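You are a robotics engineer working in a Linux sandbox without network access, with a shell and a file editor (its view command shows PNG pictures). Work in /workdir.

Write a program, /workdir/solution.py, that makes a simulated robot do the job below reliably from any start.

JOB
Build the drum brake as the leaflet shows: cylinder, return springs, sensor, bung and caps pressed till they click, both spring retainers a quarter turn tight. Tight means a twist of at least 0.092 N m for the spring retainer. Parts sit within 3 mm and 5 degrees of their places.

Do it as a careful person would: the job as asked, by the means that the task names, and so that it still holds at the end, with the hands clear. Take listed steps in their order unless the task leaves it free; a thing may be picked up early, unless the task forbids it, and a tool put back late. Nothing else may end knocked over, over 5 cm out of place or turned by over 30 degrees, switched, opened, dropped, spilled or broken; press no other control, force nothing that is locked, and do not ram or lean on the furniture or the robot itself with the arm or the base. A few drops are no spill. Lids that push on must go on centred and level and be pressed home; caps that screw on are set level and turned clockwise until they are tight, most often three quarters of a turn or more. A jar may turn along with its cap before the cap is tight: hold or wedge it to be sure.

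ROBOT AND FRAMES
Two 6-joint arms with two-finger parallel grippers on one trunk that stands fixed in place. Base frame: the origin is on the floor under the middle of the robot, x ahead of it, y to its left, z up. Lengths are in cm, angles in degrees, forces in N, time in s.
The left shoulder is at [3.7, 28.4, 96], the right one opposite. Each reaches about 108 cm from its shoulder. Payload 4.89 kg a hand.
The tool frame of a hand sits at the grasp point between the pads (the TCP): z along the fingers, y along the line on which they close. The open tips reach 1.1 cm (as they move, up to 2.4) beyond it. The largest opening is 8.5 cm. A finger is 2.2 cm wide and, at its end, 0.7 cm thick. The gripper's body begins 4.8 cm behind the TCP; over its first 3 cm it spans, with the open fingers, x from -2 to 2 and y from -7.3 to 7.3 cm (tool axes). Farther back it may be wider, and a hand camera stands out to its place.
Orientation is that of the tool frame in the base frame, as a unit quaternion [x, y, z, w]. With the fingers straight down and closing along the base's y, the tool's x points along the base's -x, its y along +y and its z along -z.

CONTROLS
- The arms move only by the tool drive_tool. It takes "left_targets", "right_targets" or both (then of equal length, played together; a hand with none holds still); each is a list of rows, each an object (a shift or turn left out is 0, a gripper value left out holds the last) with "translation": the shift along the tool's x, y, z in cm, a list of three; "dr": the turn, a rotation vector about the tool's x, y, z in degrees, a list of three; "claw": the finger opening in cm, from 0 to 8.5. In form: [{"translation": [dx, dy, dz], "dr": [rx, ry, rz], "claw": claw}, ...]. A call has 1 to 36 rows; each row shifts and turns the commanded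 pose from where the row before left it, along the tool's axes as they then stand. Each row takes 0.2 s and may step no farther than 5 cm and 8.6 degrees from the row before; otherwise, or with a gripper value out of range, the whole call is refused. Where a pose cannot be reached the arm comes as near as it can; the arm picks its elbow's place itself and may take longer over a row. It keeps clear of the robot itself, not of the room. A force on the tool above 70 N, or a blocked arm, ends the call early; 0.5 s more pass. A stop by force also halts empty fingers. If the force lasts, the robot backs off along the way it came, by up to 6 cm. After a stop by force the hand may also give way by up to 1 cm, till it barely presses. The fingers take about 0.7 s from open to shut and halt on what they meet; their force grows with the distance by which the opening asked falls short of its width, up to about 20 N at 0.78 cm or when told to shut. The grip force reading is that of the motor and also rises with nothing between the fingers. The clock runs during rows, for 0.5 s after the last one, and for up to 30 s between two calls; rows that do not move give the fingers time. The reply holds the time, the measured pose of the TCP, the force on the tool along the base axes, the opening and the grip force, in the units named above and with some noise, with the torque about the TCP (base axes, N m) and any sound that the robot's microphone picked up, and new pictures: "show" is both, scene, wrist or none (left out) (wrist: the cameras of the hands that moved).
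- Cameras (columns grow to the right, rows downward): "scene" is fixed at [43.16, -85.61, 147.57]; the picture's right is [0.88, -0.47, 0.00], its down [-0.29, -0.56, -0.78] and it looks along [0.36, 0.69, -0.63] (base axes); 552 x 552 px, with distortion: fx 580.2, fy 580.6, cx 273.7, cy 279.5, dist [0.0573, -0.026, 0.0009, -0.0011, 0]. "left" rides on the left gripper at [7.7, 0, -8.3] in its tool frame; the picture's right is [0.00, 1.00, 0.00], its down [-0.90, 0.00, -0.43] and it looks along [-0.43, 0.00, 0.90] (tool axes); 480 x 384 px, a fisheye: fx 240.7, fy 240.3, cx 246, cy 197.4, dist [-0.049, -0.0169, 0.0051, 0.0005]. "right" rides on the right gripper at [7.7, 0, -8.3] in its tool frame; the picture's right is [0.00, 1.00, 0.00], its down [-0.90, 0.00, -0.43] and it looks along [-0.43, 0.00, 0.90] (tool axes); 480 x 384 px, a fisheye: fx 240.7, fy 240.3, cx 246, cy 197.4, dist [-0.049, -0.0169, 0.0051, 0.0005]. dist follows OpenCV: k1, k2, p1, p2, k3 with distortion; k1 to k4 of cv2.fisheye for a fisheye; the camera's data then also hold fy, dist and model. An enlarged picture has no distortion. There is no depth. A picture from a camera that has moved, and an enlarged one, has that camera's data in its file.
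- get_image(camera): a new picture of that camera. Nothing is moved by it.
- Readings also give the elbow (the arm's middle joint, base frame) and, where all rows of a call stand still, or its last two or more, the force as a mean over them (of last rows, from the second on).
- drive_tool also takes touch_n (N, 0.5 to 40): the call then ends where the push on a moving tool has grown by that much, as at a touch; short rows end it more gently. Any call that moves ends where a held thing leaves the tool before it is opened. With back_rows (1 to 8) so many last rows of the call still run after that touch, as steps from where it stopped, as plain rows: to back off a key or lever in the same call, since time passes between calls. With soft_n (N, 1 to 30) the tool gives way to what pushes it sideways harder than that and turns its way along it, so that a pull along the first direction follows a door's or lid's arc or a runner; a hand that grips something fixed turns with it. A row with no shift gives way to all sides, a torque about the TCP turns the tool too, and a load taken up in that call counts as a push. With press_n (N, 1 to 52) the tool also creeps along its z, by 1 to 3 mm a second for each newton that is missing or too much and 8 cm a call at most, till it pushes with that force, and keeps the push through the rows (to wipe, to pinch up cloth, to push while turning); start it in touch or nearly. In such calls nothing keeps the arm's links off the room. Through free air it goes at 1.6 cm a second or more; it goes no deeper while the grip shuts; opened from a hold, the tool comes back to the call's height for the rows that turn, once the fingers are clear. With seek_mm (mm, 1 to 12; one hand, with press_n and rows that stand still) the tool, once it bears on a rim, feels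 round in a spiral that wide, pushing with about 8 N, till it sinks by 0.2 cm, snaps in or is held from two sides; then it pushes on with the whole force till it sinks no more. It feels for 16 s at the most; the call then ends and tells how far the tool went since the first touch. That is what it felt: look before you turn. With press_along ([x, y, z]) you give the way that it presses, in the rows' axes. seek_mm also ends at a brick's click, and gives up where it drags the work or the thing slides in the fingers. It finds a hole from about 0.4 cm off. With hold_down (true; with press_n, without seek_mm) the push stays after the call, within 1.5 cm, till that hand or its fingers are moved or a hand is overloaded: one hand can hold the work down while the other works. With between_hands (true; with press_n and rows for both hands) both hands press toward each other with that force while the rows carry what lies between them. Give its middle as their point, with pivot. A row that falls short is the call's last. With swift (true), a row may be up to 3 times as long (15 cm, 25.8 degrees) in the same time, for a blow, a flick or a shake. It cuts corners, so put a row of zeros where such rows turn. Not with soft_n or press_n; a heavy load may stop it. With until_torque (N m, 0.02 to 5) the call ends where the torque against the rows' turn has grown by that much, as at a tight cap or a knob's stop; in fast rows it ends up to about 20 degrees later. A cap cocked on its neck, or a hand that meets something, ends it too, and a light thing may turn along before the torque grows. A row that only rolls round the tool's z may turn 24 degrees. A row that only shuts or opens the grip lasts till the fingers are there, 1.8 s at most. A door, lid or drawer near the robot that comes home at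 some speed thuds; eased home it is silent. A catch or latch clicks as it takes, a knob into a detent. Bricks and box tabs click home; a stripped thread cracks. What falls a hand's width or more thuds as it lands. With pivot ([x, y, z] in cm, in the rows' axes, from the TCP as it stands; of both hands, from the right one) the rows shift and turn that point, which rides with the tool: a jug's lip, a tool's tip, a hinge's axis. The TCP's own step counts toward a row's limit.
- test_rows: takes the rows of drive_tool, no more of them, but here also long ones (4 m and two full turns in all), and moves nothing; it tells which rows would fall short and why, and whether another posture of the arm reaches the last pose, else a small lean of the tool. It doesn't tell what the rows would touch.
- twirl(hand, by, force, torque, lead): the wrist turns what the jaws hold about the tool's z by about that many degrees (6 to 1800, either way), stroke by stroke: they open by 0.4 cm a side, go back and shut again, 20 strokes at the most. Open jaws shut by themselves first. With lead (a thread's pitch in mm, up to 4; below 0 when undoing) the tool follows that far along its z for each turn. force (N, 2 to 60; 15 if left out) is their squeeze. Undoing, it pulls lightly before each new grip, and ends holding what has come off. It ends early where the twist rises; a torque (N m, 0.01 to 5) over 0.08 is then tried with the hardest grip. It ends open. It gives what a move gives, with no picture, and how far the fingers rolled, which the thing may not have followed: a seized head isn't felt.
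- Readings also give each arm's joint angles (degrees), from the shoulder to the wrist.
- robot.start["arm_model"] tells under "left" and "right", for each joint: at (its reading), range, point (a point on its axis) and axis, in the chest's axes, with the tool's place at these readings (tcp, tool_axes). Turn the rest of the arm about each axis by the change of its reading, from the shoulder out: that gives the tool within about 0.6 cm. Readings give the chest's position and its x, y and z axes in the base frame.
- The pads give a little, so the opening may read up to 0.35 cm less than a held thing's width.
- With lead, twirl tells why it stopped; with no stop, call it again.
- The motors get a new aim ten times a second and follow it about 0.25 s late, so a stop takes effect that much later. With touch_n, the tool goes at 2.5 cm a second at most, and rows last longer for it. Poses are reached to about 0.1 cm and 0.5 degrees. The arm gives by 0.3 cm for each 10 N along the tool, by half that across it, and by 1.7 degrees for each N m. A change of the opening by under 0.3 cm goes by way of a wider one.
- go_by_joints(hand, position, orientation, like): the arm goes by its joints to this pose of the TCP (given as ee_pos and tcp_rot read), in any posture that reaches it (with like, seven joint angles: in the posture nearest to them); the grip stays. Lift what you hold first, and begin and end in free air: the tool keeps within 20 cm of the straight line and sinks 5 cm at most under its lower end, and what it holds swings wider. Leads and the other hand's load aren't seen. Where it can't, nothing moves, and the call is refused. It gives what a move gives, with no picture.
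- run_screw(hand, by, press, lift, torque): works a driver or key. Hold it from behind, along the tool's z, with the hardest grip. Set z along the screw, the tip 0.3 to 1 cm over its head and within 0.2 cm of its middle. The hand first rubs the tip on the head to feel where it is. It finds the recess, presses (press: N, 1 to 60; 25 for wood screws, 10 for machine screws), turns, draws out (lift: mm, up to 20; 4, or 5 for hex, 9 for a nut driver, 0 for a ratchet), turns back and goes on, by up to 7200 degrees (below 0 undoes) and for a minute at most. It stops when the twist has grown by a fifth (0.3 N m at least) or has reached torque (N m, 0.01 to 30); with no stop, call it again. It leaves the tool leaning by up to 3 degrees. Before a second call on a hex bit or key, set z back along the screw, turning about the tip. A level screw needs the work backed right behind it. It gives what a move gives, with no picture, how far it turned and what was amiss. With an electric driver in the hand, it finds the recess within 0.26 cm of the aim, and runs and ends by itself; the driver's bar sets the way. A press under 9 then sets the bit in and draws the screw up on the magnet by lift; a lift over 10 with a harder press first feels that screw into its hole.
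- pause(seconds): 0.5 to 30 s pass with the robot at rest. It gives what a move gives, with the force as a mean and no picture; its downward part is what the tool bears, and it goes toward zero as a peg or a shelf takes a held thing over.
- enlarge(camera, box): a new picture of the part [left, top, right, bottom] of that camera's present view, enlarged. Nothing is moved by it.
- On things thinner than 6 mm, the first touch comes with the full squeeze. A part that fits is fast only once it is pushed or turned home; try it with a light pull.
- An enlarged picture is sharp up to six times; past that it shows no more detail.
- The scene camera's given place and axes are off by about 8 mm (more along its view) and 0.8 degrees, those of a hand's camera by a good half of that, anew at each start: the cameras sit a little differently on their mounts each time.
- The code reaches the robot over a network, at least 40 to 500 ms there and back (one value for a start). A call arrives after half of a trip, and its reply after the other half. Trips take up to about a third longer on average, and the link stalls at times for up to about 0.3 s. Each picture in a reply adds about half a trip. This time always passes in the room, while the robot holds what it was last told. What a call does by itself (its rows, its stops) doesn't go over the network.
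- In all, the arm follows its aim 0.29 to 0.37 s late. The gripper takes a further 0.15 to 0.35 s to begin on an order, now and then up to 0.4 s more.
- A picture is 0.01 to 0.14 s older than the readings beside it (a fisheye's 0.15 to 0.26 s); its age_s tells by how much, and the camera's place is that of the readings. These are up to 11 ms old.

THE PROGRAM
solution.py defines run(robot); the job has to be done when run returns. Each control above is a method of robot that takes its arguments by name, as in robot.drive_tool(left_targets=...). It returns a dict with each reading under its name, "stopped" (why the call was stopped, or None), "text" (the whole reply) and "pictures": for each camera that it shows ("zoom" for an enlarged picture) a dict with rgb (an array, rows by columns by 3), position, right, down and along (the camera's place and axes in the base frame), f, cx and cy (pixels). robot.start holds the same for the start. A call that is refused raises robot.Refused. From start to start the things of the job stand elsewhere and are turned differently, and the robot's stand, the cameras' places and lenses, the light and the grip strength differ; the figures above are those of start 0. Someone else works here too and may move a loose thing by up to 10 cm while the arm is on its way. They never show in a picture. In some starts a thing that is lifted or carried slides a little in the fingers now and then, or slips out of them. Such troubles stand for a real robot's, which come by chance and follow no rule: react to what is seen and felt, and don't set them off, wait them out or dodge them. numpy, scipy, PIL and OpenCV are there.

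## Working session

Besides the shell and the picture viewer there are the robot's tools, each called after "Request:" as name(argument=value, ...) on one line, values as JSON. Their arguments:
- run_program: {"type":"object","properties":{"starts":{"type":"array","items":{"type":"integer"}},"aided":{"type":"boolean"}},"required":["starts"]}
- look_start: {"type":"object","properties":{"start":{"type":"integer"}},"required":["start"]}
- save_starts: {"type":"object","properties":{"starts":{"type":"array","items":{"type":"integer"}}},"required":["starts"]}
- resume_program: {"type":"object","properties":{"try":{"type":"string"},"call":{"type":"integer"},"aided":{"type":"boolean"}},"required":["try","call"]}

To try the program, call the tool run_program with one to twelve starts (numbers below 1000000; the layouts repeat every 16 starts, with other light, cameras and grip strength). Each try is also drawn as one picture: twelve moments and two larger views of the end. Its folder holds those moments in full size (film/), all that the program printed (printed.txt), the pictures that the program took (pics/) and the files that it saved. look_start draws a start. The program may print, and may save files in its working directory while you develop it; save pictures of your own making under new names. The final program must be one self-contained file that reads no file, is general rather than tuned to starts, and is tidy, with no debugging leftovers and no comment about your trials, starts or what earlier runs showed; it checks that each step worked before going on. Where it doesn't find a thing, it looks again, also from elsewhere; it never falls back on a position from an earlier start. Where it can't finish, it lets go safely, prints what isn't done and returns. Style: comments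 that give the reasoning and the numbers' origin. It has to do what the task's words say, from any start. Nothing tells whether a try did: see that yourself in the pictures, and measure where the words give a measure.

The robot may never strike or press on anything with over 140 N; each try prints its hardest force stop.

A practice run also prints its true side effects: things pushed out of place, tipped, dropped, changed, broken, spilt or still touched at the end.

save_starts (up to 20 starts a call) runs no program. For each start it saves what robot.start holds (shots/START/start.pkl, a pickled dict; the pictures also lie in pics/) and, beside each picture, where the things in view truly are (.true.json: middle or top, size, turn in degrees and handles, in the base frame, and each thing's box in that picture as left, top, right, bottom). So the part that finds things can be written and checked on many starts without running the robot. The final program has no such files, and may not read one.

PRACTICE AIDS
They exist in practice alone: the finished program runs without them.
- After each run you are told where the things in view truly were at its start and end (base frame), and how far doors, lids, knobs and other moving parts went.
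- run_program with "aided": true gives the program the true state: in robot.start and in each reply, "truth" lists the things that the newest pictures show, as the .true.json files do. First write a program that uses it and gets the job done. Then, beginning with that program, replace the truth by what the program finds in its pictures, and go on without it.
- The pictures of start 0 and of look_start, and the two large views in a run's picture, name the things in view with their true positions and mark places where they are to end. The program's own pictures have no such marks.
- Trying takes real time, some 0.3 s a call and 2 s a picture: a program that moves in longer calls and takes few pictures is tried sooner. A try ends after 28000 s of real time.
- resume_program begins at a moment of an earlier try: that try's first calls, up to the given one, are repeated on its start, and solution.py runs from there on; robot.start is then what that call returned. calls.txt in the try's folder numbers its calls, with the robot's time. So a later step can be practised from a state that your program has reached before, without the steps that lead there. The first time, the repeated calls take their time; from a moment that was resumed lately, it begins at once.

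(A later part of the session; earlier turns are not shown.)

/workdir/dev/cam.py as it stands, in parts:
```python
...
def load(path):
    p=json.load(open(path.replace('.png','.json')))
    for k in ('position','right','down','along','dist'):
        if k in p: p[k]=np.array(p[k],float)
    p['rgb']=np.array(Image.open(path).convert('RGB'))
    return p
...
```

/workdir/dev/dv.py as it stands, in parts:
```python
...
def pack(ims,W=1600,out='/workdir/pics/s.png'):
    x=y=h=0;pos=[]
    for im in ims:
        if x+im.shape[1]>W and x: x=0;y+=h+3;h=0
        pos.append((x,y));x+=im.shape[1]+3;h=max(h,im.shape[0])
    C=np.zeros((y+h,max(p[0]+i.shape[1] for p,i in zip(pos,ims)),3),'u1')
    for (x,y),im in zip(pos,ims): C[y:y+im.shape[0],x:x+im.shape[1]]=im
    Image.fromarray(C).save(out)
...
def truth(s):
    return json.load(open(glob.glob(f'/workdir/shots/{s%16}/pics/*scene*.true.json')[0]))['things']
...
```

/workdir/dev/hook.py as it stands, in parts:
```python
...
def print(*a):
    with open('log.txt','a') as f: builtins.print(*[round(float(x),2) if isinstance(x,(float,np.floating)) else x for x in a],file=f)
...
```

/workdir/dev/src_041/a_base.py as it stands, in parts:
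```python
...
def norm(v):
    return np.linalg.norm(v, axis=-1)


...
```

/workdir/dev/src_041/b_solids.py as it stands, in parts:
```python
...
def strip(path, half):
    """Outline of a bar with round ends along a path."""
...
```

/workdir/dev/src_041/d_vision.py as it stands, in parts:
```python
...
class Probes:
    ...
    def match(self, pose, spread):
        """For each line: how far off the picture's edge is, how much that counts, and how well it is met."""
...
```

```bash
cd /workdir; ./sm 043 170; grep -h 'twist [1-9]\|!twist\|tilts' runs/043*/log.txt | cut -c1-200
```

```text
--- runs/043_start100
== piston 202 542.0 pic 79
!! TROUBLE 204 546.8 pic 80 ['pick'] [([73.18, 38.32, 80.99]), ([88.25, -9.73, 87.6 ])] truly [[89.3, -8.5, 79.1], [69.5, 43.6, 75.3]]
piston: it is not where it was seen
== pivot cap 760 1996.6 pic 206
 ## 780 2045.0 pop None 8.5 3.48
== pivot cap 789 2062.9 pic 212
 pawl 0.68 [3.01 1.73 0.1 ]
The brake is built.
== END 821 2140.2 cpu 121.61 MB 284
--- runs/043_start93
== piston 162 396.8 pic 69
 ## 170 417.8 thud 9 (left hand): the held thing left the tool
!! TROUBLE 170 417.8 pic 70 ['inspect', 'travel', 'move', 'drive'] [([66.15, 19.3 , 84.25]), ([ 58.52, -56.52, 104.19])] truly [[62.5, 18.7, 75.3], [70.1, 39.8, 76.2]]
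piston: it slipped out of the fingers
== piston 216 523.4 pic 82
 ## 260 646.8 3 (right hand): it sank and bears again, or is held from two sides
== pivot cap 668 1605.2 pic 184
 pawl 0.64 [ 0.83 0.48 -0.94]
The brake is built.
== END 703 1679.8 cpu 112.98 MB 276
--- runs/043_start94
== wheel cylinder 148 418.7 pic 69
 ## 169 484.6 snap 3 (right hand): it sank and bears again, or is held from two sides
== pivot cap 675 1796.1 pic 188
 pawl 0.64 [ 1.27 1.06 -1.02]
The brake is built.
== END 710 1881.5 cpu 113.65 MB 275
--- runs/043_start95
== piston 160 449.9 pic 69
 ## 188 531.8 3 (left hand): it sank and bears again, or is held from two sides
 ## 213 606.3 3 (left hand): it sank and bears again, or is held from two sides
== piston 222 630.3 pic 78
!! TROUBLE 224 635.8 pic 79 ['pick'] [([88.48, 43.02, 81.04]), ([ 57.85, -55.65, 103.87])] truly [[89.3, -3.3, 79.1], [94.4, 46.7, 75.3]]
piston: it is not where it was seen
== blue shoe 341 965.7 pic 108
 ## 361 1032.6 3 (right hand): it sank and bears again, or is held from two sides
== silver shoe 367 1044.7 pic 114
!! TROUBLE 396 1122.5 pic 120 ['check'] [([ 58.08, 55.63, 103.88]), ([ 82.86, -10.48, 98.55])] truly [[80.0, 0.3, 79.5]]
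silver shoe: it does not sit right
== pivot cap 714 1951.5 pic 190
 ## 738 2012.0 pop None 8.51 3.46
 ## 744 2032.6 pop None 0.0 3.46
!! TROUBLE 744 2032.6 pic 194 [] [([85.18, 2.31, 86.51]), ([ 58.18, -55.85, 104.21])] truly [[85.3, -14.4, 81.0], [85.2, 2.3, 81.1]]
pivot cap: it did not click
 ## 755 2060.2 pop None 1.48 3.46
 pawl 0.61 [ 0.94 0.3 -1.61]
The brake is built.
== END 792 2149.2 cpu 108.76 MB 272
--- runs/043_start96
== silver shoe 334 848.8 pic 108
!! TROUBLE 362 917.2 pic 114 ['check'] [([82.91, 21.24, 91.92]), ([ 57.78, -55.81, 104.12])] truly [[80.0, 5.3, 79.5]]
silver shoe: it does not sit right
== pivot cap 711 1746.3 pic 194
 pawl 0.66 [0.8 0.97 0.3 ]
The brake is built.
== END 743 1818.1 cpu 115.97 MB 278
--- runs/043_start97
== piston 208 539.3 pic 81
 ## 232 614.0 3 (right hand): it sank and bears again, or is held from two sides
== spring retainer 503 1286.3 pic 151
 ## 508 1298.9 2 (right hand): the held thing left the tool
!! TROUBLE 508 1298.9 pic 152 ['pick', 'take'] [([ 58.04, 56.02, 103.86]), ([ 86.47, -37.13, 76.72])] truly [[76.5, -61.9, 74.4], [85.4, -39.4, 75.0]]
spring retainer: the jaws shut to 0.0 cm instead of 1.9
== pivot cap 700 1741.8 pic 194
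 pawl 0.62 [ 1.18 0.93 -1.65]
The brake is built.
== END 731 1817.3 cpu 117.57 MB 278
--- runs/043_start98
== pivot cap 680 1763.0 pic 183
 pawl 0.64 [ 0.43 0.43 -0.04]
The brake is built.
== END 718 1837.9 cpu 106.96 MB 276
--- runs/043_start99
== silver shoe 340 874.8 pic 113
 ## 367 942.4 3 (left hand): it sank and bears again, or is held from two sides
== green return spring 421 1075.0 pic 131
 ## 429 1098.8 thud 13 (left hand): the held thing left the tool
!! TROUBLE 429 1098.8 pic 132 ['inspect', 'travel', 'move', 'drive'] [([82.6 , 19.54, 87.27]), ([ 57.91, -56.03, 103.68])] truly [[84.8, 23.9, 74.8]]
green return spring: it slipped out of the fingers
== pivot cap 694 1700.7 pic 189
 pawl 0.6 [1.01 0.46 0.1 ]
The brake is built.
== END 729 1787.3 cpu 111.46 MB 279
   tilts [('e piston', 16), ('e piston', 56), ('ter pawl', 4), ('ivot cap', 1)]
   tilts [('e piston', 15), ('n spring', 180), ('ter pawl', 1)]
   tilts [('e piston', 11), ('e piston', 4), ('ter pawl', 1)]
   tilts [('e piston', 49), ('e piston', 94), ('ter pawl', 1)]
   tilts [('e piston', 4), ('e piston', 41), ('ter pawl', 1)]
   tilts [('e piston', 9), ('e piston', 11), ('ter pawl', 1)]
   tilts [('e piston', 14), ('e piston', 1), ('ter pawl', 1), ('ivot cap', 1)]
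   tilts [('e piston', 19), ('e piston', 6), ('ter pawl', 1)]
```

```bash
cd /workdir; ./dv <<'E'
t=json.load(open(glob.glob('/workdir/shots/13/pics/*scene*.true.json')[0]))
print({k:(v if k!='things' else len(v)) for k,v in t.items()})
for x in t['things']:
    if 'hold' in x['name'] or 'strut' in x['name']: print(x)
for s in range(16):
    print(s,[(x['name'][-10:],x['tilt']) for x in truth(s) if x['tilt']>12 and ('hold' in x['name'] or 'strut' in x['name'])])
vs=lws('043_start93/*hold-do_insp*')
ims=[cv2.resize((255*(v.rgb/255.)**.7).astype('u1'),(390,390)) for v in vs[:8]]
pack(ims)
E
awk '/== silver shoe/,/== strut/' runs/043_start9[56]/log.txt | cut -c1-130; awk '/== pivot cap 789/,0' runs/043_start100/log.txt | cut -c1-130
```

```text
{'time_s': 0.0, 'things': 16}
{'name': 'adjuster strut', 'centre': [64.4, 44.8, 75.5], 'size': [15.8, 2.0, 2.0], 'yaw': -90.0, 'tilt': 7, 'foot_top_z': [73.5, 77.5], 'box': [74, 182, 103, 205]}
{'name': 'yellow hold-down spring', 'centre': [71.3, -47.4, 74.7], 'size': [1.5, 1.5, 2.2], 'yaw': -13.0, 'tilt': 90, 'foot_top_z': [73.7, 75.7], 'box': [356, 419, 370, 433]}
{'name': 'yellow hold-down spring', 'centre': [70.3, -38.0, 76.1], 'size': [1.5, 1.5, 2.2], 'yaw': 33.0, 'tilt': 0, 'foot_top_z': [75.0, 77.2], 'box': [318, 382, 327, 397]}
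0 []
1 []
2 []
3 []
4 []
5 []
6 []
7 []
8 [('ster strut', 30)]
9 []
10 [('ster strut', 149)]
11 []
12 []
13 [('own spring', 90)]
14 []
15 [('ster strut', 150)]
== silver shoe 367 1044.7 pic 114
  pre left [-0.  0. -1.] 6.69 0.0 0.7 1.0 0.02 0.06
  insp 0.54 0.48 0.84 [0.09 0.05 0.07] [ 0.18 -0.06  0.39] w 4.64
  step seat
  slid 0.02 0.49 0.53
   down [-0.08 -0.03  0.56] [ 0.7  0.1 -1.6] 
   p6 [-0.06 -0.06  0.26] [2.4 2.6 1.4] 
   p6 [-0.05 -0.06  0.25] [-0.8  1.3  3.9] 
  check 0.7 [ 0.06 -0.04  0.33] [ 1.39 -2.98 -0.28]
!! TROUBLE 396 1122.5 pic 120 ['check'] [array([ 58.08,  55.63, 103.88]), array([ 82.86, -10.48,  98.55])] truly [[80.0, 0.3, 79.5
silver shoe: it does not sit right
  follow 120 silver s 0.67 -> silver s 0.7 [79.95  0.28 79.58] 1.0
  pre left [ 0.03 -0.05 -1.  ] 5.97 0.0 0.63 0.99 0.03 0.14
  insp 0.55 0.52 0.79 [0.06 0.08 0.01] [ 0.45 -0.04  0.07] w 4.66
  step seat
  slid 0.0 0.51 0.55
   down [0.03 0.   2.43] [-0.5  0.1 -3.7] 
   p6 [0.05 0.01 1.68] [-1.7 -4.2 -3. ] 
   p6 [0.05 0.01 0.71] [ 0.7  0.2 -2.7] 
   p6 [ 0.06 -0.03 -0.01] [ 0.4 -1.  -0.8] 
   p6 [ 0.06 -0.04 -0.03] [0.  1.  3.3] 
  check 0.73 [-0.01  0.11  0.02] [-0.01 -0.13 -0.15]
== strut 431 1211.6 pic 128
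== silver shoe 334 848.8 pic 108
  pre left [-0.  0. -1.] 4.25 0.0 0.57 0.89 0.03 0.1
  insp 0.47 0.35 0.76 [0.07 0.03 0.05] [-0.1  -0.49 -0.16] w 0.72
  step seat
  slid 0.08 0.36 0.47
   down [-0.   -0.04  0.27] [-0.9  1.  -2.4] 
   p6 [ 0.03 -0.01  0.18] [-3.8  5.4  3.1] 
   p6 [0.02 0.   0.14] [-1.2  1.3  2.9] 
  check 0.67 [-0.    0.01  0.37] [ 1.7  -3.03 -1.2 ]
!! TROUBLE 362 917.2 pic 114 ['check'] [array([82.91, 21.24, 91.92]), array([ 57.78, -55.81, 104.12])] truly [[80.0, 5.3, 79.5]]
silver shoe: it does not sit right
  follow 114 silver s 0.69 -> silver s 0.64 [80.03  5.29 79.57] 1.0
  pre left [ 0.03 -0.05 -1.  ] 5.56 0.0 0.65 0.98 0.03 0.16
  insp 0.56 0.54 0.75 [ 0.05 -0.02 -0.03] [ 0.12  0.13 -0.29] w 4.61
  step seat
  slid 0.04 0.56 0.58
   down [0.02 0.01 0.01] [ 0.2 -0.2 -1.3] 
   p6 [0.02 0.01 0.01] [-0.2  0.8  2.3] 
  check 0.68 [-0.06  0.01 -0.05] [-0.21  0.   -0.08]
== strut 390 984.4 pic 122
== pivot cap 789 2062.9 pic 212
  pre right [ 0.01  0.01 -1.  ] 3.48 0.0 0.9 1.0 0.02 0.01
  insp 0.64 0.56 0.93 [ 0.01 -0.04 -0.02] [ 1.12  0.28 -0.02] w 1.48
  step seat
  slid 0.01 0.72 0.82
   enter [0.05 0.04 0.11] [-0.7  0.6  1.3] False
  ## 806 2111.3 snap None 8.5 1.48
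    4.5 [ 0.01 -0.01  0.09] [0.7 4.3 3. ] True
    6 [ 0.02 -0.02  0.08] [0.3 6.6 6.2] True
    1 [ 0.02 -0.02  0.08] [1.1 5.9 0.4] True
   back [ 0.02 -0.01  0.07] [ 1.7  5.2 -1.3] True
   down [ 0.02 -0.01  0.07] [ 1.7  5.2 -1.3] CLICK
  pawl 0.68 [3.01 1.73 0.1 ]
  check 0.79 [0.01 0.01 0.04] [0.54 0.78 0.  ]
The brake is built.
   tilts [('e piston', 16), ('e piston', 56), ('ter pawl', 4), ('ivot cap', 1)]
== END 821 2140.2 cpu 121.61 MB 284
```

View /workdir/pics/s.png

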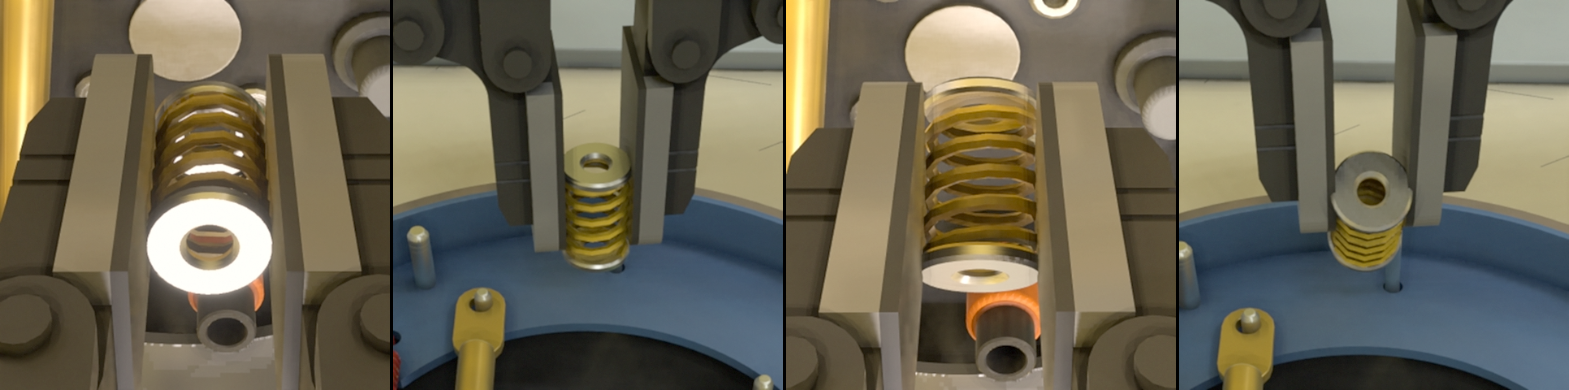

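```bash
cd /workdir; cat > dev/chk.py <<'E'
import glob,re,collections,numpy as np
D=collections.defaultdict(list)
for f in sorted(glob.glob('runs/03[89]*/log.txt')+glob.glob('runs/04*/log.txt')):
    for l in open(f):
        if l.startswith('== '): k=re.sub(r' \d.*','',l[3:].strip());last=None
        m=re.match(r'   (down|p6|p12|seek) \[(.*?)\]',l)
        if m: last=[float(x) for x in m[2].split()]
        m=re.match(r'  check (\S+) \[(.*?)\] \[(.*?)\]',l)
        if m:
            p=np.array(m[2].split(),float);r=np.array(m[3].split(),float)
            D[k].append((float(m[1]),np.hypot(*p[:2]),p[2],np.linalg.norm(p),np.linalg.norm(r),last[2] if k!='piston' else abs(last[1]),f[5:17]))
for k,v in D.items():
    a=np.array([x[:6] for x in v]);s=np.sort(a,0)
    f=lambda x:' '.join('%.2f'%y for y in x)
    print(f'{k:20s}{len(a)} score',f(s[:3,0]),'| xy',f(s[-3:,1]),'| z',f(s[:1,2]),'med',f([np.median(s[:,2])]),f(s[-6:,2]),'| deg',' '.join('%.1f'%y for y in s[-5:,4]),'| short',f(s[-5:,5]))
E
python dev/chk.py; awk '/== piston/,/== bung/' runs/043_start9[56]/log.txt | grep -v "pre\|follow\|step\|slid" | cut -c1-130
```

```text
wheel cylinder      40 score 0.67 0.69 0.70 | xy 0.09 0.10 0.12 | z -0.10 med -0.05 -0.03 -0.02 -0.01 -0.00 -0.00 -0.00 | deg 4.9 5.8 6.2 6.6 7.3 | short -0.01 -0.00 0.02 0.03 0.05
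piston              80 score 0.38 0.65 0.65 | xy 0.12 0.13 0.13 | z -0.14 med 0.04 0.11 0.12 0.15 0.16 0.21 0.21 | deg 2.9 2.9 2.9 3.0 3.3 | short 0.11 0.13 0.16 0.18 0.24
bung                40 score 0.65 0.70 0.70 | xy 0.05 0.06 0.06 | z -0.06 med 0.02 0.03 0.04 0.04 0.04 0.06 0.10 | deg 2.1 2.2 2.3 2.5 3.8 | short 0.05 0.06 0.06 0.07 0.08
sensor              39 score 0.66 0.69 0.72 | xy 0.04 0.04 0.04 | z 0.01 med 0.05 0.07 0.07 0.08 0.08 0.09 0.10 | deg 0.3 0.3 0.3 0.3 0.5 | short 0.09 0.10 0.10 0.10 0.10
blue shoe           39 score 0.60 0.62 0.65 | xy 0.12 0.14 0.15 | z -0.06 med 0.00 0.03 0.05 0.05 0.05 0.06 0.07 | deg 0.5 0.5 0.6 0.6 0.6 | short 0.07 0.12 0.13 0.21 0.22
silver shoe         42 score 0.55 0.58 0.59 | xy 0.11 0.11 0.12 | z -0.06 med 0.01 0.07 0.08 0.18 0.32 0.33 0.37 | deg 0.7 2.5 3.3 3.3 3.7 | short 0.15 0.19 0.19 0.23 0.25
strut               39 score 0.62 0.62 0.64 | xy 0.13 0.17 0.22 | z -0.05 med 0.03 0.05 0.05 0.06 0.06 0.07 0.08 | deg 2.0 2.2 2.2 2.3 2.8 | short 0.08 0.08 0.08 0.13 0.14
red return spring   39 score 0.43 0.43 0.45 | xy 0.05 0.06 0.14 | z -0.04 med 0.05 0.08 0.08 0.09 0.09 0.11 0.13 | deg 2.4 2.4 2.6 4.9 6.2 | short 0.08 0.08 0.12 0.12 0.13
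green return spring 39 score 0.37 0.38 0.39 | xy 0.04 0.05 0.05 | z -0.04 med 0.05 0.08 0.09 0.09 0.10 0.10 0.12 | deg 3.8 4.1 4.3 5.7 6.1 | short 0.06 0.08 0.12 0.13 0.16
hold-down spring    78 score 0.66 0.66 0.67 | xy 0.11 0.11 0.13 | z -0.05 med 0.01 0.05 0.05 0.05 0.06 0.06 0.18 | deg 2.3 2.5 2.8 3.0 3.2 | short 0.09 0.09 0.14 0.21 0.24
spring retainer     76 score 0.57 0.59 0.62 | xy 0.06 0.06 0.06 | z -0.01 med 0.03 0.05 0.05 0.06 0.06 0.06 0.08 | deg 0.7 0.7 0.8 0.8 1.4 | short 0.28 0.28 0.29 0.30 0.31
pawl                38 score 0.57 0.59 0.61 | xy 0.14 0.19 0.19 | z -0.14 med -0.09 -0.06 -0.05 -0.05 -0.04 -0.03 0.03 | deg 5.2 5.3 5.3 5.4 5.4 | short 0.07 0.08 0.08 0.10 0.19
lever               38 score 0.52 0.52 0.53 | xy 0.12 0.13 0.14 | z -0.03 med 0.05 0.08 0.09 0.11 0.11 0.17 0.19 | deg 6.8 7.6 8.4 8.6 10.0 | short 0.07 0.09 0.12 0.13 0.18
pivot cap           76 score 0.64 0.65 0.66 | xy 0.14 0.18 0.20 | z -0.06 med 0.00 0.10 0.11 0.11 0.12 0.12 0.15 | deg 1.3 1.5 1.6 1.6 1.6 | short 0.09 0.09 0.11 0.12 0.17
== piston 160 449.9 pic 69
  insp 0.79 0.73 0.96 [-0.03 -0.   -0.05] [-0.63 -0.17  0.25] w 2.56
  steady [-0.04 -0.   -0.13] [-1.6  1.  25.6]
   down [ 0.    1.65 -0.03] [ 2.4 -1.9  0.8] 
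   p6 [-0.02  1.06 -0.01] [2.3 1.7 2.4] 
   p6 [ 0.02  0.68 -0.04] [2.5 2.9 2.5] 
   p6 [0.04 0.52 0.02] [0.9 6.7 2.4] 
   p6 [0.04 0.52 0.01] [0.3 5.4 2.3] 
  ## 188 531.8  stopped in row 3 (left hand): it sank and bears again, or is held from two sides; the commanded pose is now th 2.5
   seek [0.04 0.4  0.03] [1.2 2.9 1.3] 
  insp 0.77 0.7 0.96 [-0.01 -0.01  0.01] [0.58 0.23 0.38] w 2.56
  steady [-0.    0.06 -0.11] [-1.9  0.2 23.6]
   down [ 0.04  0.88 -0.04] [-2.  -0.2  0.8] 
   p6 [ 0.11  0.53 -0.  ] [-6.8  4.4  1.6] 
   p6 [0.06 0.33 0.01] [-4.3  3.7  1. ] 
   p6 [0.04 0.25 0.01] [-2.   7.2  0.5] 
  ## 213 606.3  stopped in row 3 (left hand): it sank and bears again, or is held from two sides; the commanded pose is now th 2.5
   seek [-0.06  0.1   0.06] [-0.6  1.6  1.2] 
  check 0.68 [-0.09  0.05  0.21] [-0.93 -2.25  0.  ]
== piston 222 630.3 pic 78
!! TROUBLE 224 635.8 pic 79 ['pick'] [array([88.48, 43.02, 81.04]), array([ 57.85, -55.65, 103.87])] truly [[89.3, -3.3, 79.1], [9
piston: it is not where it was seen
  insp 0.77 0.73 0.92 [-0.04  0.02  0.03] [ 1.01 -0.25 -0.15] w 2.5
  insp 0.77 0.74 0.99 [-0.01 -0.07  0.02] [-1.94 -0.35  0.64] w 2.6
  steady [-0.24  0.07 -0.15] [-1.3 -0.3 24.3]
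   down [ 0.02 -0.11  0.  ] [-2.5 -1.3 -1.1] 
   p6 [0.02 0.03 0.  ] [-2.  -7.3 -2.2] 
   p6 [0.03 0.02 0.  ] [-2.2 -5.5 -0.9] 
  check 0.78 [ 0.05 -0.05  0.06] [ 0.79  2.48 -0.  ]
== bung 290 829.9 pic 96
== piston 170 434.6 pic 73
  insp 0.79 0.76 0.99 [-0.    0.03  0.02] [ 0.21  0.33 -0.8 ] w 2.57
  steady [-0.01 -0.01 -0.11] [-1.8  1.1 26.5]
   down [-0.05  0.21  0.05] [ 2.8 -0.5 -3. ] 
   p6 [-0.01 -0.02  0.04] [-0.7  7.9 -1.1] 
   p6 [-0.01 -0.02  0.04] [-0.3  7.1 -1.2] 
  check 0.66 [-0.04  0.    0.01] [-0.98 -1.89 -0.  ]
== piston 202 521.5 pic 79
  insp 0.71 0.69 0.92 [-0.06  0.02  0.01] [-0.64  0.1  -0.55] w 2.6
  insp 0.81 0.8 0.94 [-0.02  0.01  0.02] [-1.38  0.15  1.26] w 2.55
  steady [-0.02  0.01 -0.13] [-3.   0.5 24.4]
   down [-0.03 -0.02  0.04] [ 0.  -1.  -1.7] 
   p6 [-0.02 -0.01  0.05] [ 0.  -5.8 -2.1] 
  check 0.77 [ 0.05 -0.01  0.05] [ 1.15  1.86 -0.  ]
== bung 256 666.2 pic 90
```

```bash
cd /workdir; for f in runs/03[789]*/log.txt runs/04[03]*/log.txt; do a=$(grep '  pawl 0' $f | tail -1 | sed 's/.*\[//; s/\]//'); b=$(grep tilts $f | grep -o "ter pawl', [0-9]*" | cut -d' ' -f3); [ -n "$a" ] && echo "$a ${b:-0}"; done | awk '{printf "%.1f/%.1f:%d\n", sqrt($1*$1+$2*$2), $3, $4}' | sort -n | tr '\n' ' '
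```

```text
0.4/-1.0:0 0.5/1.6:0 0.6/-0.0:1 1.0/-0.9:1 1.0/-1.6:1 1.1/-0.9:1 1.1/-1.6:1 1.1/0.1:1 1.2/-0.3:1 1.2/-0.7:1 1.3/0.3:1 1.3/0.3:1 1.4/-0.0:1 1.4/-0.8:1 1.4/-1.1:2 1.4/0.4:1 1.5/-0.8:1 1.5/-1.6:1 1.5/-2.0:1 1.5/-2.3:1 1.5/0.9:1 1.7/-1.0:1 1.7/0.5:1 1.8/0.3:1 2.0/0.1:1 2.1/0.4:1 2.2/-1.2:2 2.3/0.2:1 3.5/0.1:4 3.7/0.1:3 
```

```bash
cd /workdir; ./dv <<'E'
sub('k_','''        """Look at the seat from two sides. The pawl tips until its cap holds it down; the narrow lever's roll is hard to see."""
''','''        """Look at the seat from two sides.

        The pawl tips until its cap holds it down, and the roll of narrow parts is hard to see; but a shoe that leans has jammed.
        """
        degrees = 1.5 if kind in SHOES else 15 if kind is LEVER else 8
''')
sub('k_','seat, 0.28, 15 if kind is LEVER else 8)','seat, 0.28, degrees)')
E
./build; ./build dev; grep -h -B1 "slipped out" runs/03*/log.txt runs/04*/log.txt | grep -v '^--' | paste - - | sed 's/array//g; s/  */ /g; s/!! TROUBLE [0-9]* [0-9.]* pic [0-9]* //; s/, .move., .drive.//' | awk '{print}' | sed 's/\[(\[.*truly//' | cut -c1-150
```

```text
2327 lines; longest 138
['inspect', 'travel']  [[73.8, 7.0, 74.5]]	green return spring: it slipped out of the fingers
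['inspect', 'travel']  [[74.1, -28.6, 74.5], [85.3, -2.7, 81.1]]	pivot cap: it slipped out of the fingers
['pick']  [[79.8, 29.6, 76.3]]	strut: it slipped out of the fingers
['inspect', 'travel']  [[84.3, 14.3, 74.8]]	red return spring: it slipped out of the fingers
['pick']  [[89.3, -8.4, 79.1], [77.8, 6.7, 75.2]]	piston: it slipped out of the fingers
['inspect', 'travel']  [[78.0, 12.3, 75.1]]	strut: it slipped out of the fingers
['bring', 'flatten_pawl']  [[87.8, -51.7, 74.5], [83.1, 8.0, 80.0]]	pivot cap: it slipped out of the fingers
['inspect', 'travel']  [[87.2, 7.1, 74.6]]	pawl: it slipped out of the fingers
['pick']  [[61.7, 32.1, 76.1]]	wheel cylinder: it slipped out of the fingers
['pick']  [[67.0, 5.0, 75.3], [59.4, 21.1, 75.2]]	piston: it slipped out of the fingers
['bring', 'travel']  []	bung: it slipped out of the fingers
['inspect', 'travel']  [[69.0, -15.2, 74.7], [85.2, -9.4, 81.0]]	pivot cap: it slipped out of the fingers
lever: it could not be made out in the fingers	lever: it slipped out of the fingers
['bring', 'travel']  []	sensor: it slipped out of the fingers
['inspect', 'travel']  []	sensor: it slipped out of the fingers
['inspect', 'park']  [[102.8, 29.7, 75.2]]	wheel cylinder: it slipped out of the fingers
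['pick']  [[89.3, -36.3, 75.3]]	pawl: it slipped out of the fingers
['pick']  [[67.8, 40.4, 74.5]]	red return spring: it slipped out of the fingers
['pick']  [[89.3, -8.3, 79.1], [74.2, 37.9, 75.2]]	piston: it slipped out of the fingers
['inspect', 'travel']  [[86.1, 10.7, 74.8]]	red return spring: it slipped out of the fingers
['inspect', 'travel']  [[62.7, 13.5, 75.2]]	wheel cylinder: it slipped out of the fingers
['inspect', 'travel']  [[89.3, 6.5, 79.1], [77.9, 47.8, 77.1]]	piston: it slipped out of the fingers
['inspect', 'travel']  [[95.1, 14.3, 74.4]]	red return spring: it slipped out of the fingers
['inspect', 'travel']  [[83.3, -22.7, 74.7], [85.2, -4.4, 81.0]]	pivot cap: it slipped out of the fingers
['inspect', 'travel']  []	bung: it slipped out of the fingers
['inspect', 'travel']  [[87.6, 12.8, 74.5]]	red return spring: it slipped out of the fingers
['inspect', 'travel']  [[91.0, 8.7, 74.9]]	green return spring: it slipped out of the fingers
['inspect', 'travel']  	piston: it slipped out of the fingers
['inspect', 'travel']  	piston: it slipped out of the fingers
['pick']  	piston: it slipped out of the fingers
['bring', 'travel']  	bung: it slipped out of the fingers
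['inspect', 'travel']  	blue shoe: it slipped out of the fingers
['inspect', 'travel']  [[62.5, 18.7, 75.3], [70.1, 39.8, 76.2]]	piston: it slipped out of the fingers
['inspect', 'travel']  [[84.8, 23.9, 74.8]]	green return spring: it slipped out of the fingers
```

Request:
run_program(starts=[101,102,103,104,105,106,107,108], aided=true)

```text
start 101: the program ran to its end; ended at 2052 s after 747 calls; force stops 0; side effects: none; picture: runs/044_start101/film.png
truly, at the start (base frame, cm): brake piston middle [60.8, 24.7, 75.2], turned -138.0 degrees; brake piston middle [79.4, 28.7, 76.2], turned 72.0 degrees; silver brake shoe middle [72.0, 2.3, 75.9], turned -43.0 degrees; blue brake shoe middle [80.5, -24.4, 75.9], turned 85.0 degrees; adjuster strut middle [96.7, 26.0, 75.3], turned -135.0 degrees; yellow hold-down spring middle [66.7, -18.4, 75.1], turned 128.0 degrees; yellow hold-down spring middle [97.6, -22.7, 75.1], turned -149.0 degrees; handbrake lever middle [78.3, -59.2, 74.6], turned 96.0 degrees; adjuster pawl middle [96.7, -46.4, 75.7], turned 44.0 degrees; wheel cylinder middle [88.4, 38.0, 77.1], turned -108.0 degrees; red return spring middle [83.1, 40.2, 75.8], turned 94.0 degrees; green return spring middle [92.8, 10.7, 74.9], turned -97.0 degrees; spring retainer middle [69.5, -39.9, 75.4], turned -27.0 degrees; spring retainer middle [62.0, -27.3, 74.4], turned -49.0 degrees; white pivot cap middle [64.2, -42.5, 75.5], turned -60.0 degrees; white pivot cap middle [82.7, -38.6, 75.5], turned 131.0 degrees
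truly, at the end (base frame, cm): brake piston middle [89.3, -8.5, 79.1], turned -90.0 degrees; brake piston middle [89.3, -3.5, 79.1], turned 90.0 degrees; silver brake shoe middle [80.0, 0.3, 79.2], turned -90.0 degrees; blue brake shoe middle [80.0, -12.3, 79.2], turned -90.0 degrees; adjuster strut middle [83.4, -6.1, 79.4], turned -90.0 degrees; yellow hold-down spring middle [79.7, 3.1, 80.4], turned 33.0 degrees; yellow hold-down spring middle [79.6, -15.2, 80.4], turned -110.0 degrees; handbrake lever middle [80.6, -11.9, 79.9], turned -90.0 degrees; adjuster pawl middle [83.8, 0.1, 79.9], turned -89.0 degrees; wheel cylinder middle [89.3, -6.0, 78.4], turned 90.0 degrees; red return spring middle [86.1, -6.0, 79.5], turned -90.0 degrees; green return spring middle [73.9, -6.0, 79.5], turned 90.0 degrees; spring retainer middle [79.7, -15.2, 82.0], turned -91.0 degrees; spring retainer middle [79.7, 3.2, 82.0], turned -116.0 degrees; white pivot cap middle [85.3, 2.3, 81.0], turned -33.0 degrees; white pivot cap middle [85.2, -14.4, 81.0], turned 165.0 degrees

start 102: the program ran to its end; ended at 2022 s after 773 calls; force stops 0; side effects: none; picture: runs/044_start102/film.png
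truly, at the start (base frame, cm): brake piston middle [75.7, 30.1, 76.2], turned -93.0 degrees; brake piston middle [61.9, 29.5, 75.2], turned 2.0 degrees; silver brake shoe middle [70.1, 14.9, 75.9], turned 109.0 degrees; blue brake shoe middle [81.5, -18.0, 75.9], turned -81.0 degrees; adjuster strut middle [100.8, 35.6, 74.8], turned 76.0 degrees; yellow hold-down spring middle [105.3, -27.7, 75.1], turned 19.0 degrees; yellow hold-down spring middle [90.7, -40.3, 76.1], turned 36.0 degrees; handbrake lever middle [105.5, -36.0, 74.6], turned 179.0 degrees; adjuster pawl middle [85.3, -51.6, 74.3], turned -124.0 degrees; wheel cylinder middle [92.5, 41.8, 77.1], turned 48.0 degrees; red return spring middle [75.9, 46.9, 74.9], turned 3.0 degrees; green return spring middle [89.0, 23.2, 74.9], turned 157.0 degrees; spring retainer middle [60.9, -39.9, 74.4], turned -172.0 degrees; spring retainer middle [72.6, -38.3, 75.4], turned 117.0 degrees; white pivot cap middle [70.5, -50.5, 74.5], turned -115.0 degrees; white pivot cap middle [80.3, -36.7, 75.5], turned -93.0 degrees
truly, at the end (base frame, cm): brake piston middle [89.3, 1.5, 79.1], turned 90.0 degrees; brake piston middle [89.3, -3.6, 79.1], turned -90.0 degrees; silver brake shoe middle [80.0, 5.3, 79.2], turned -90.0 degrees; blue brake shoe middle [80.0, -7.3, 79.2], turned -90.0 degrees; adjuster strut middle [83.4, -1.1, 79.4], turned -90.0 degrees; yellow hold-down spring middle [79.7, 8.1, 80.4], turned 93.0 degrees; yellow hold-down spring middle [79.6, -10.2, 80.4], turned 6.0 degrees; handbrake lever middle [80.5, -7.0, 79.9], turned -90.0 degrees; adjuster pawl middle [83.8, 5.1, 79.9], turned -88.0 degrees; wheel cylinder middle [89.3, -1.0, 78.4], turned 90.0 degrees; red return spring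 middle [86.1, -1.0, 79.5], turned -90.0 degrees; green return spring middle [73.9, -1.0, 79.5], turned 90.0 degrees; spring retainer middle [79.7, -10.2, 82.0], turned 120.0 degrees; spring retainer middle [79.7, 8.2, 82.0], turned 20.0 degrees; white pivot cap middle [85.3, 7.3, 81.0], turned -83.0 degrees; white pivot cap middle [85.2, -9.4, 81.0], turned -78.0 degrees

start 103: the program ran to its end; ended at 2642 s after 922 calls; force stops 0; side effects: none; picture: runs/044_start103/film.png
truly, at the start (base frame, cm): brake piston middle [68.8, 24.8, 75.2], turned 167.0 degrees; brake piston middle [64.1, 17.6, 75.2], turned 49.0 degrees; silver brake shoe middle [82.4, 13.4, 75.9], turned -104.0 degrees; blue brake shoe middle [72.5, -11.8, 75.9], turned -107.0 degrees; adjuster strut middle [81.8, 38.9, 75.8], turned -99.0 degrees; yellow hold-down spring middle [85.7, -30.5, 76.1], turned 143.0 degrees; yellow hold-down spring middle [90.8, -14.4, 75.1], turned 98.0 degrees; handbrake lever middle [111.5, -35.8, 74.6], turned -57.0 degrees; adjuster pawl middle [61.4, -30.8, 74.3], turned 88.0 degrees; wheel cylinder middle [92.7, 49.4, 75.2], turned -11.0 degrees; red return spring middle [71.2, 40.6, 75.5], turned 74.0 degrees; green return spring middle [87.4, 35.8, 75.9], turned 95.0 degrees; spring retainer middle [78.0, -30.1, 75.4], turned -74.0 degrees; spring retainer middle [65.0, -48.6, 74.4], turned -106.0 degrees; white pivot cap middle [94.1, -21.2, 74.5], turned 50.0 degrees; white pivot cap middle [80.5, -24.4, 74.5], turned -33.0 degrees
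truly, at the end (base frame, cm): brake piston middle [89.3, -3.5, 79.1], turned -89.0 degrees; brake piston middle [89.3, 1.5, 79.1], turned 90.0 degrees; silver brake shoe middle [80.1, 5.3, 79.2], turned -90.0 degrees; blue brake shoe middle [80.0, -7.3, 79.2], turned -90.0 degrees; adjuster strut middle [83.5, -1.1, 79.4], turned -90.0 degrees; yellow hold-down spring middle [79.7, -10.2, 80.4], turned -130.0 degrees; yellow hold-down spring middle [79.7, 8.2, 80.4], turned -133.0 degrees; handbrake lever middle [80.5, -7.0, 79.9], turned -90.0 degrees; adjuster pawl middle [83.8, 5.1, 79.8], turned -89.0 degrees; wheel cylinder middle [89.3, -1.0, 78.4], turned -90.0 degrees; red return spring middle [86.1, -1.0, 79.5], turned -90.0 degrees; green return spring middle [73.9, -1.0, 79.5], turned -90.0 degrees; spring retainer middle [79.7, 8.2, 82.0], turned -173.0 degrees; spring retainer middle [79.7, -10.2, 82.0], turned -162.0 degrees; white pivot cap middle [85.2, -9.5, 81.1], turned 51.0 degrees; white pivot cap middle [85.3, 7.4, 81.1], turned 61.0 degrees

start 104: the program ran to its end; ended at 2231 s after 832 calls; force stops 0; side effects: none; picture: runs/044_start104/film.png
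truly, at the start (base frame, cm): brake piston middle [85.9, 35.6, 76.3], turned -83.0 degrees; brake piston middle [76.8, 17.7, 75.2], turned -58.0 degrees; silver brake shoe middle [93.4, 11.4, 75.9], turned 31.0 degrees; blue brake shoe middle [81.7, -27.1, 75.9], turned -88.0 degrees; adjuster strut middle [70.5, 43.9, 74.8], turned 166.0 degrees; yellow hold-down spring middle [67.9, -5.3, 75.1], turned 175.0 degrees; yellow hold-down spring middle [99.6, -45.1, 76.1], turned 44.0 degrees; handbrake lever middle [89.0, -60.7, 74.6], turned -57.0 degrees; adjuster pawl middle [66.7, -37.5, 74.7], turned -1.0 degrees; wheel cylinder middle [86.9, 42.8, 76.1], turned -170.0 degrees; red return spring middle [95.4, 31.0, 75.5], turned 173.0 degrees; green return spring middle [105.0, 35.8, 74.9], turned 90.0 degrees; spring retainer middle [96.1, -28.9, 74.4], turned -43.0 degrees; spring retainer middle [73.1, -56.7, 74.4], turned 153.0 degrees; white pivot cap middle [92.8, -44.1, 75.5], turned -61.0 degrees; white pivot cap middle [67.1, -51.3, 74.5], turned -137.0 degrees
truly, at the end (base frame, cm): brake piston middle [94.3, -8.5, 79.1], turned -90.0 degrees; brake piston middle [94.3, -3.5, 79.1], turned 90.0 degrees; silver brake shoe middle [84.9, 0.3, 79.2], turned -90.0 degrees; blue brake shoe middle [85.1, -12.3, 79.2], turned -90.0 degrees; adjuster strut middle [88.5, -6.0, 79.4], turned -89.0 degrees; yellow hold-down spring middle [84.6, 3.2, 80.4], turned 112.0 degrees; yellow hold-down spring middle [84.8, -15.2, 80.4], turned 152.0 degrees; handbrake lever middle [85.6, -12.0, 79.9], turned -90.0 degrees; adjuster pawl middle [88.8, 0.1, 79.8], turned -88.0 degrees; wheel cylinder middle [94.3, -6.0, 78.4], turned -90.0 degrees; red return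 spring middle [91.1, -6.0, 79.5], turned 90.0 degrees; green return spring middle [78.9, -6.0, 79.5], turned -90.0 degrees; spring retainer middle [84.7, 3.2, 82.0], turned -140.0 degrees; spring retainer middle [84.7, -15.2, 82.0], turned 105.0 degrees; white pivot cap middle [90.3, -14.5, 81.1], turned 40.0 degrees; white pivot cap middle [90.2, 2.4, 81.0], turned -100.0 degrees

start 105: the program ran to its end; ended at 2193 s after 861 calls; force stops 0; side effects: none; picture: runs/044_start105/film.png
truly, at the start (base frame, cm): brake piston middle [87.5, 42.3, 75.2], turned 138.0 degrees; brake piston middle [100.1, 38.9, 75.3], turned 88.0 degrees; silver brake shoe middle [79.7, 14.3, 75.9], turned -84.0 degrees; blue brake shoe middle [86.8, -28.9, 75.9], turned -92.0 degrees; adjuster strut middle [82.9, 27.8, 75.8], turned 136.0 degrees; yellow hold-down spring middle [76.8, -46.8, 76.1], turned -138.0 degrees; yellow hold-down spring middle [72.4, -44.2, 76.1], turned -111.0 degrees; handbrake lever middle [86.9, -56.4, 74.6], turned 123.0 degrees; adjuster pawl middle [86.8, -42.9, 75.3], turned 170.0 degrees; wheel cylinder middle [62.2, 28.2, 76.1], turned -104.0 degrees; red return spring middle [66.4, 6.8, 74.9], turned 92.0 degrees; green return spring middle [100.2, 31.4, 74.9], turned 91.0 degrees; spring retainer middle [76.4, -56.0, 74.4], turned 41.0 degrees; spring retainer middle [63.4, -34.5, 75.0], turned -128.0 degrees; white pivot cap middle [93.4, -38.2, 75.5], turned 76.0 degrees; white pivot cap middle [62.3, -5.9, 74.5], turned -175.0 degrees
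truly, at the end (base frame, cm): brake piston middle [89.3, -8.5, 79.1], turned -90.0 degrees; brake piston middle [89.3, -3.5, 79.1], turned 90.0 degrees; silver brake shoe middle [79.9, 0.3, 79.2], turned -90.0 degrees; blue brake shoe middle [80.0, -12.3, 79.2], turned -90.0 degrees; adjuster strut middle [83.4, -6.1, 79.4], turned -90.0 degrees; yellow hold-down spring middle [79.7, -15.2, 80.4], turned -31.0 degrees; yellow hold-down spring middle [79.7, 3.1, 80.4], turned -35.0 degrees; handbrake lever middle [80.6, -12.0, 79.9], turned -90.0 degrees; adjuster pawl middle [83.8, 0.1, 79.9], turned -89.0 degrees; wheel cylinder middle [89.3, -6.0, 78.4], turned -90.0 degrees; red return spring middle [86.1, -6.0, 79.5], turned 90.0 degrees; green return spring middle [73.9, -6.0, 79.5], turned -90.0 degrees; spring retainer middle [79.7, -15.2, 82.0], turned -14.0 degrees; spring retainer middle [79.7, 3.2, 82.0], turned 115.0 degrees; white pivot cap middle [85.2, 2.3, 81.0], turned 144.0 degrees; white pivot cap middle [85.2, -14.4, 81.0], turned 174.0 degrees

start 106: the program ran to its end; ended at 1758 s after 686 calls; force stops 0; side effects: none; picture: runs/044_start106/film.png
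truly, at the start (base frame, cm): brake piston middle [66.1, 14.0, 75.2], turned 144.0 degrees; brake piston middle [75.7, 52.0, 75.2], turned -177.0 degrees; silver brake shoe middle [80.4, 23.7, 75.9], turned 96.0 degrees; blue brake shoe middle [74.1, -13.0, 75.9], turned -97.0 degrees; adjuster strut middle [95.1, 46.0, 75.5], turned 65.0 degrees; yellow hold-down spring middle [97.6, -3.7, 75.1], turned -150.0 degrees; yellow hold-down spring middle [59.4, -15.2, 75.1], turned -23.0 degrees; handbrake lever middle [87.4, -32.1, 75.6], turned 24.0 degrees; adjuster pawl middle [95.2, -19.2, 74.3], turned 9.0 degrees; wheel cylinder middle [85.5, 40.5, 77.1], turned -84.0 degrees; red return spring middle [102.5, 27.5, 74.5], turned 23.0 degrees; green return spring middle [64.8, 47.5, 75.1], turned -146.0 degrees; spring retainer middle [71.9, -44.1, 74.4], turned -27.0 degrees; spring retainer middle [75.5, -34.6, 75.4], turned -172.0 degrees; white pivot cap middle [97.0, -44.0, 74.5], turned 45.0 degrees; white pivot cap middle [69.1, -22.3, 74.5], turned -162.0 degrees
truly, at the end (base frame, cm): brake piston middle [89.3, 6.5, 79.1], turned 90.0 degrees; brake piston middle [89.3, 1.5, 79.1], turned -90.0 degrees; silver brake shoe middle [80.0, 10.3, 79.2], turned -90.0 degrees; blue brake shoe middle [80.0, -2.3, 79.2], turned -90.0 degrees; adjuster strut middle [83.4, 3.9, 79.4], turned -90.0 degrees; yellow hold-down spring middle [79.7, 13.1, 80.4], turned -105.0 degrees; yellow hold-down spring middle [79.6, -5.2, 80.4], turned 32.0 degrees; handbrake lever middle [80.6, -2.0, 79.9], turned -91.0 degrees; adjuster pawl middle [83.8, 10.1, 79.9], turned -88.0 degrees; wheel cylinder middle [89.3, 4.0, 78.4], turned 90.0 degrees; red return spring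 middle [86.1, 4.0, 79.5], turned -90.0 degrees; green return spring middle [73.9, 4.0, 79.5], turned 90.0 degrees; spring retainer middle [79.7, -5.2, 82.0], turned -93.0 degrees; spring retainer middle [79.7, 13.2, 82.0], turned 107.0 degrees; white pivot cap middle [85.3, 12.3, 81.0], turned 140.0 degrees; white pivot cap middle [85.2, -4.4, 81.0], turned 41.0 degrees

start 107: the program ran to its end; ended at 1930 s after 708 calls; force stops 0; side effects: none; picture: runs/044_start107/film.png
truly, at the start (base frame, cm): brake piston middle [65.9, 5.5, 75.2], turned -33.0 degrees; brake piston middle [59.4, 21.1, 75.2], turned 74.0 degrees; silver brake shoe middle [81.5, 6.4, 75.9], turned -109.0 degrees; blue brake shoe middle [70.0, -25.7, 75.9], turned -88.0 degrees; adjuster strut middle [74.1, 29.1, 76.5], turned 88.0 degrees; yellow hold-down spring middle [73.8, -34.9, 75.1], turned -72.0 degrees; yellow hold-down spring middle [87.8, -45.8, 76.1], turned 4.0 degrees; handbrake lever middle [76.6, -63.3, 74.6], turned -56.0 degrees; adjuster pawl middle [91.0, -23.3, 74.3], turned 61.0 degrees; wheel cylinder middle [61.2, 31.6, 76.1], turned -103.0 degrees; red return spring middle [95.9, 32.5, 75.8], turned 12.0 degrees; green return spring middle [98.0, 20.5, 74.9], turned 77.0 degrees; spring retainer middle [90.4, -33.2, 74.4], turned -108.0 degrees; spring retainer middle [61.6, -49.4, 74.4], turned 68.0 degrees; white pivot cap middle [64.3, -44.4, 75.5], turned -4.0 degrees; white pivot cap middle [73.4, -43.9, 75.5], turned -89.0 degrees
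truly, at the end (base frame, cm): brake piston middle [89.3, -8.5, 79.1], turned 90.0 degrees; brake piston middle [89.3, -13.6, 79.1], turned -90.0 degrees; silver brake shoe middle [80.0, -4.7, 79.2], turned -90.0 degrees; blue brake shoe middle [80.1, -17.3, 79.2], turned -90.0 degrees; adjuster strut middle [83.5, -11.0, 79.4], turned -89.0 degrees; yellow hold-down spring middle [79.6, -1.8, 80.4], turned 20.0 degrees; yellow hold-down spring middle [79.8, -20.2, 80.4], turned -9.0 degrees; handbrake lever middle [80.7, -17.1, 79.9], turned -90.0 degrees; adjuster pawl middle [83.8, -4.9, 79.9], turned -89.0 degrees; wheel cylinder middle [89.3, -11.0, 78.4], turned -90.0 degrees; red return spring middle [86.1, -11.0, 79.5], turned -90.0 degrees; green return spring middle [73.9, -11.0, 79.5], turned -90.0 degrees; spring retainer middle [79.7, -1.8, 82.0], turned 180.0 degrees; spring retainer middle [79.7, -20.2, 82.0], turned -10.0 degrees; white pivot cap middle [85.2, -2.7, 81.0], turned 97.0 degrees; white pivot cap middle [85.4, -19.4, 81.0], turned 21.0 degrees

start 108: the program ran to its end; ended at 1711 s after 682 calls; force stops 0; side effects: none; picture: runs/044_start108/film.png
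truly, at the start (base frame, cm): brake piston middle [67.1, 21.6, 75.2], turned 89.0 degrees; brake piston middle [77.8, 38.8, 76.2], turned -146.0 degrees; silver brake shoe middle [90.6, 12.8, 75.9], turned -104.0 degrees; blue brake shoe middle [71.8, -19.4, 75.9], turned 48.0 degrees; adjuster strut middle [83.1, 31.0, 76.1], turned 96.0 degrees; yellow hold-down spring middle [97.1, -22.2, 75.1], turned 101.0 degrees; yellow hold-down spring middle [66.2, -40.5, 75.1], turned 72.0 degrees; handbrake lever middle [77.8, -38.9, 75.6], turned -67.0 degrees; adjuster pawl middle [95.7, -46.4, 75.5], turned -154.0 degrees; wheel cylinder middle [66.2, 35.9, 76.1], turned -129.0 degrees; red return spring middle [105.8, 30.6, 74.9], turned 93.0 degrees; green return spring middle [94.5, 29.2, 75.9], turned -80.0 degrees; spring retainer middle [87.2, -42.9, 75.4], turned 19.0 degrees; spring retainer middle [100.5, -31.2, 74.4], turned 83.0 degrees; white pivot cap middle [68.4, -53.0, 74.5], turned -76.0 degrees; white pivot cap middle [87.1, -56.8, 74.5], turned -149.0 degrees
truly, at the end (base frame, cm): brake piston middle [94.3, -3.5, 79.1], turned 90.0 degrees; brake piston middle [94.3, -8.5, 79.1], turned -90.0 degrees; silver brake shoe middle [85.0, 0.3, 79.2], turned -90.0 degrees; blue brake shoe middle [85.0, -12.3, 79.2], turned -90.0 degrees; adjuster strut middle [88.5, -6.0, 79.4], turned -90.0 degrees; yellow hold-down spring middle [84.7, 3.1, 80.4], turned -130.0 degrees; yellow hold-down spring middle [84.6, -15.2, 80.4], turned 151.0 degrees; handbrake lever middle [85.5, -12.0, 79.9], turned -90.0 degrees; adjuster pawl middle [88.8, 0.1, 79.9], turned -88.0 degrees; wheel cylinder middle [94.3, -6.0, 78.4], turned -90.0 degrees; red return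 spring middle [91.1, -6.0, 79.5], turned 90.0 degrees; green return spring middle [78.9, -6.0, 79.5], turned -90.0 degrees; spring retainer middle [84.7, -15.2, 82.0], turned -46.0 degrees; spring retainer middle [84.7, 3.2, 82.0], turned 3.0 degrees; white pivot cap middle [90.2, 2.3, 81.0], turned -44.0 degrees; white pivot cap middle [90.2, -14.4, 81.0], turned -97.0 degrees
```

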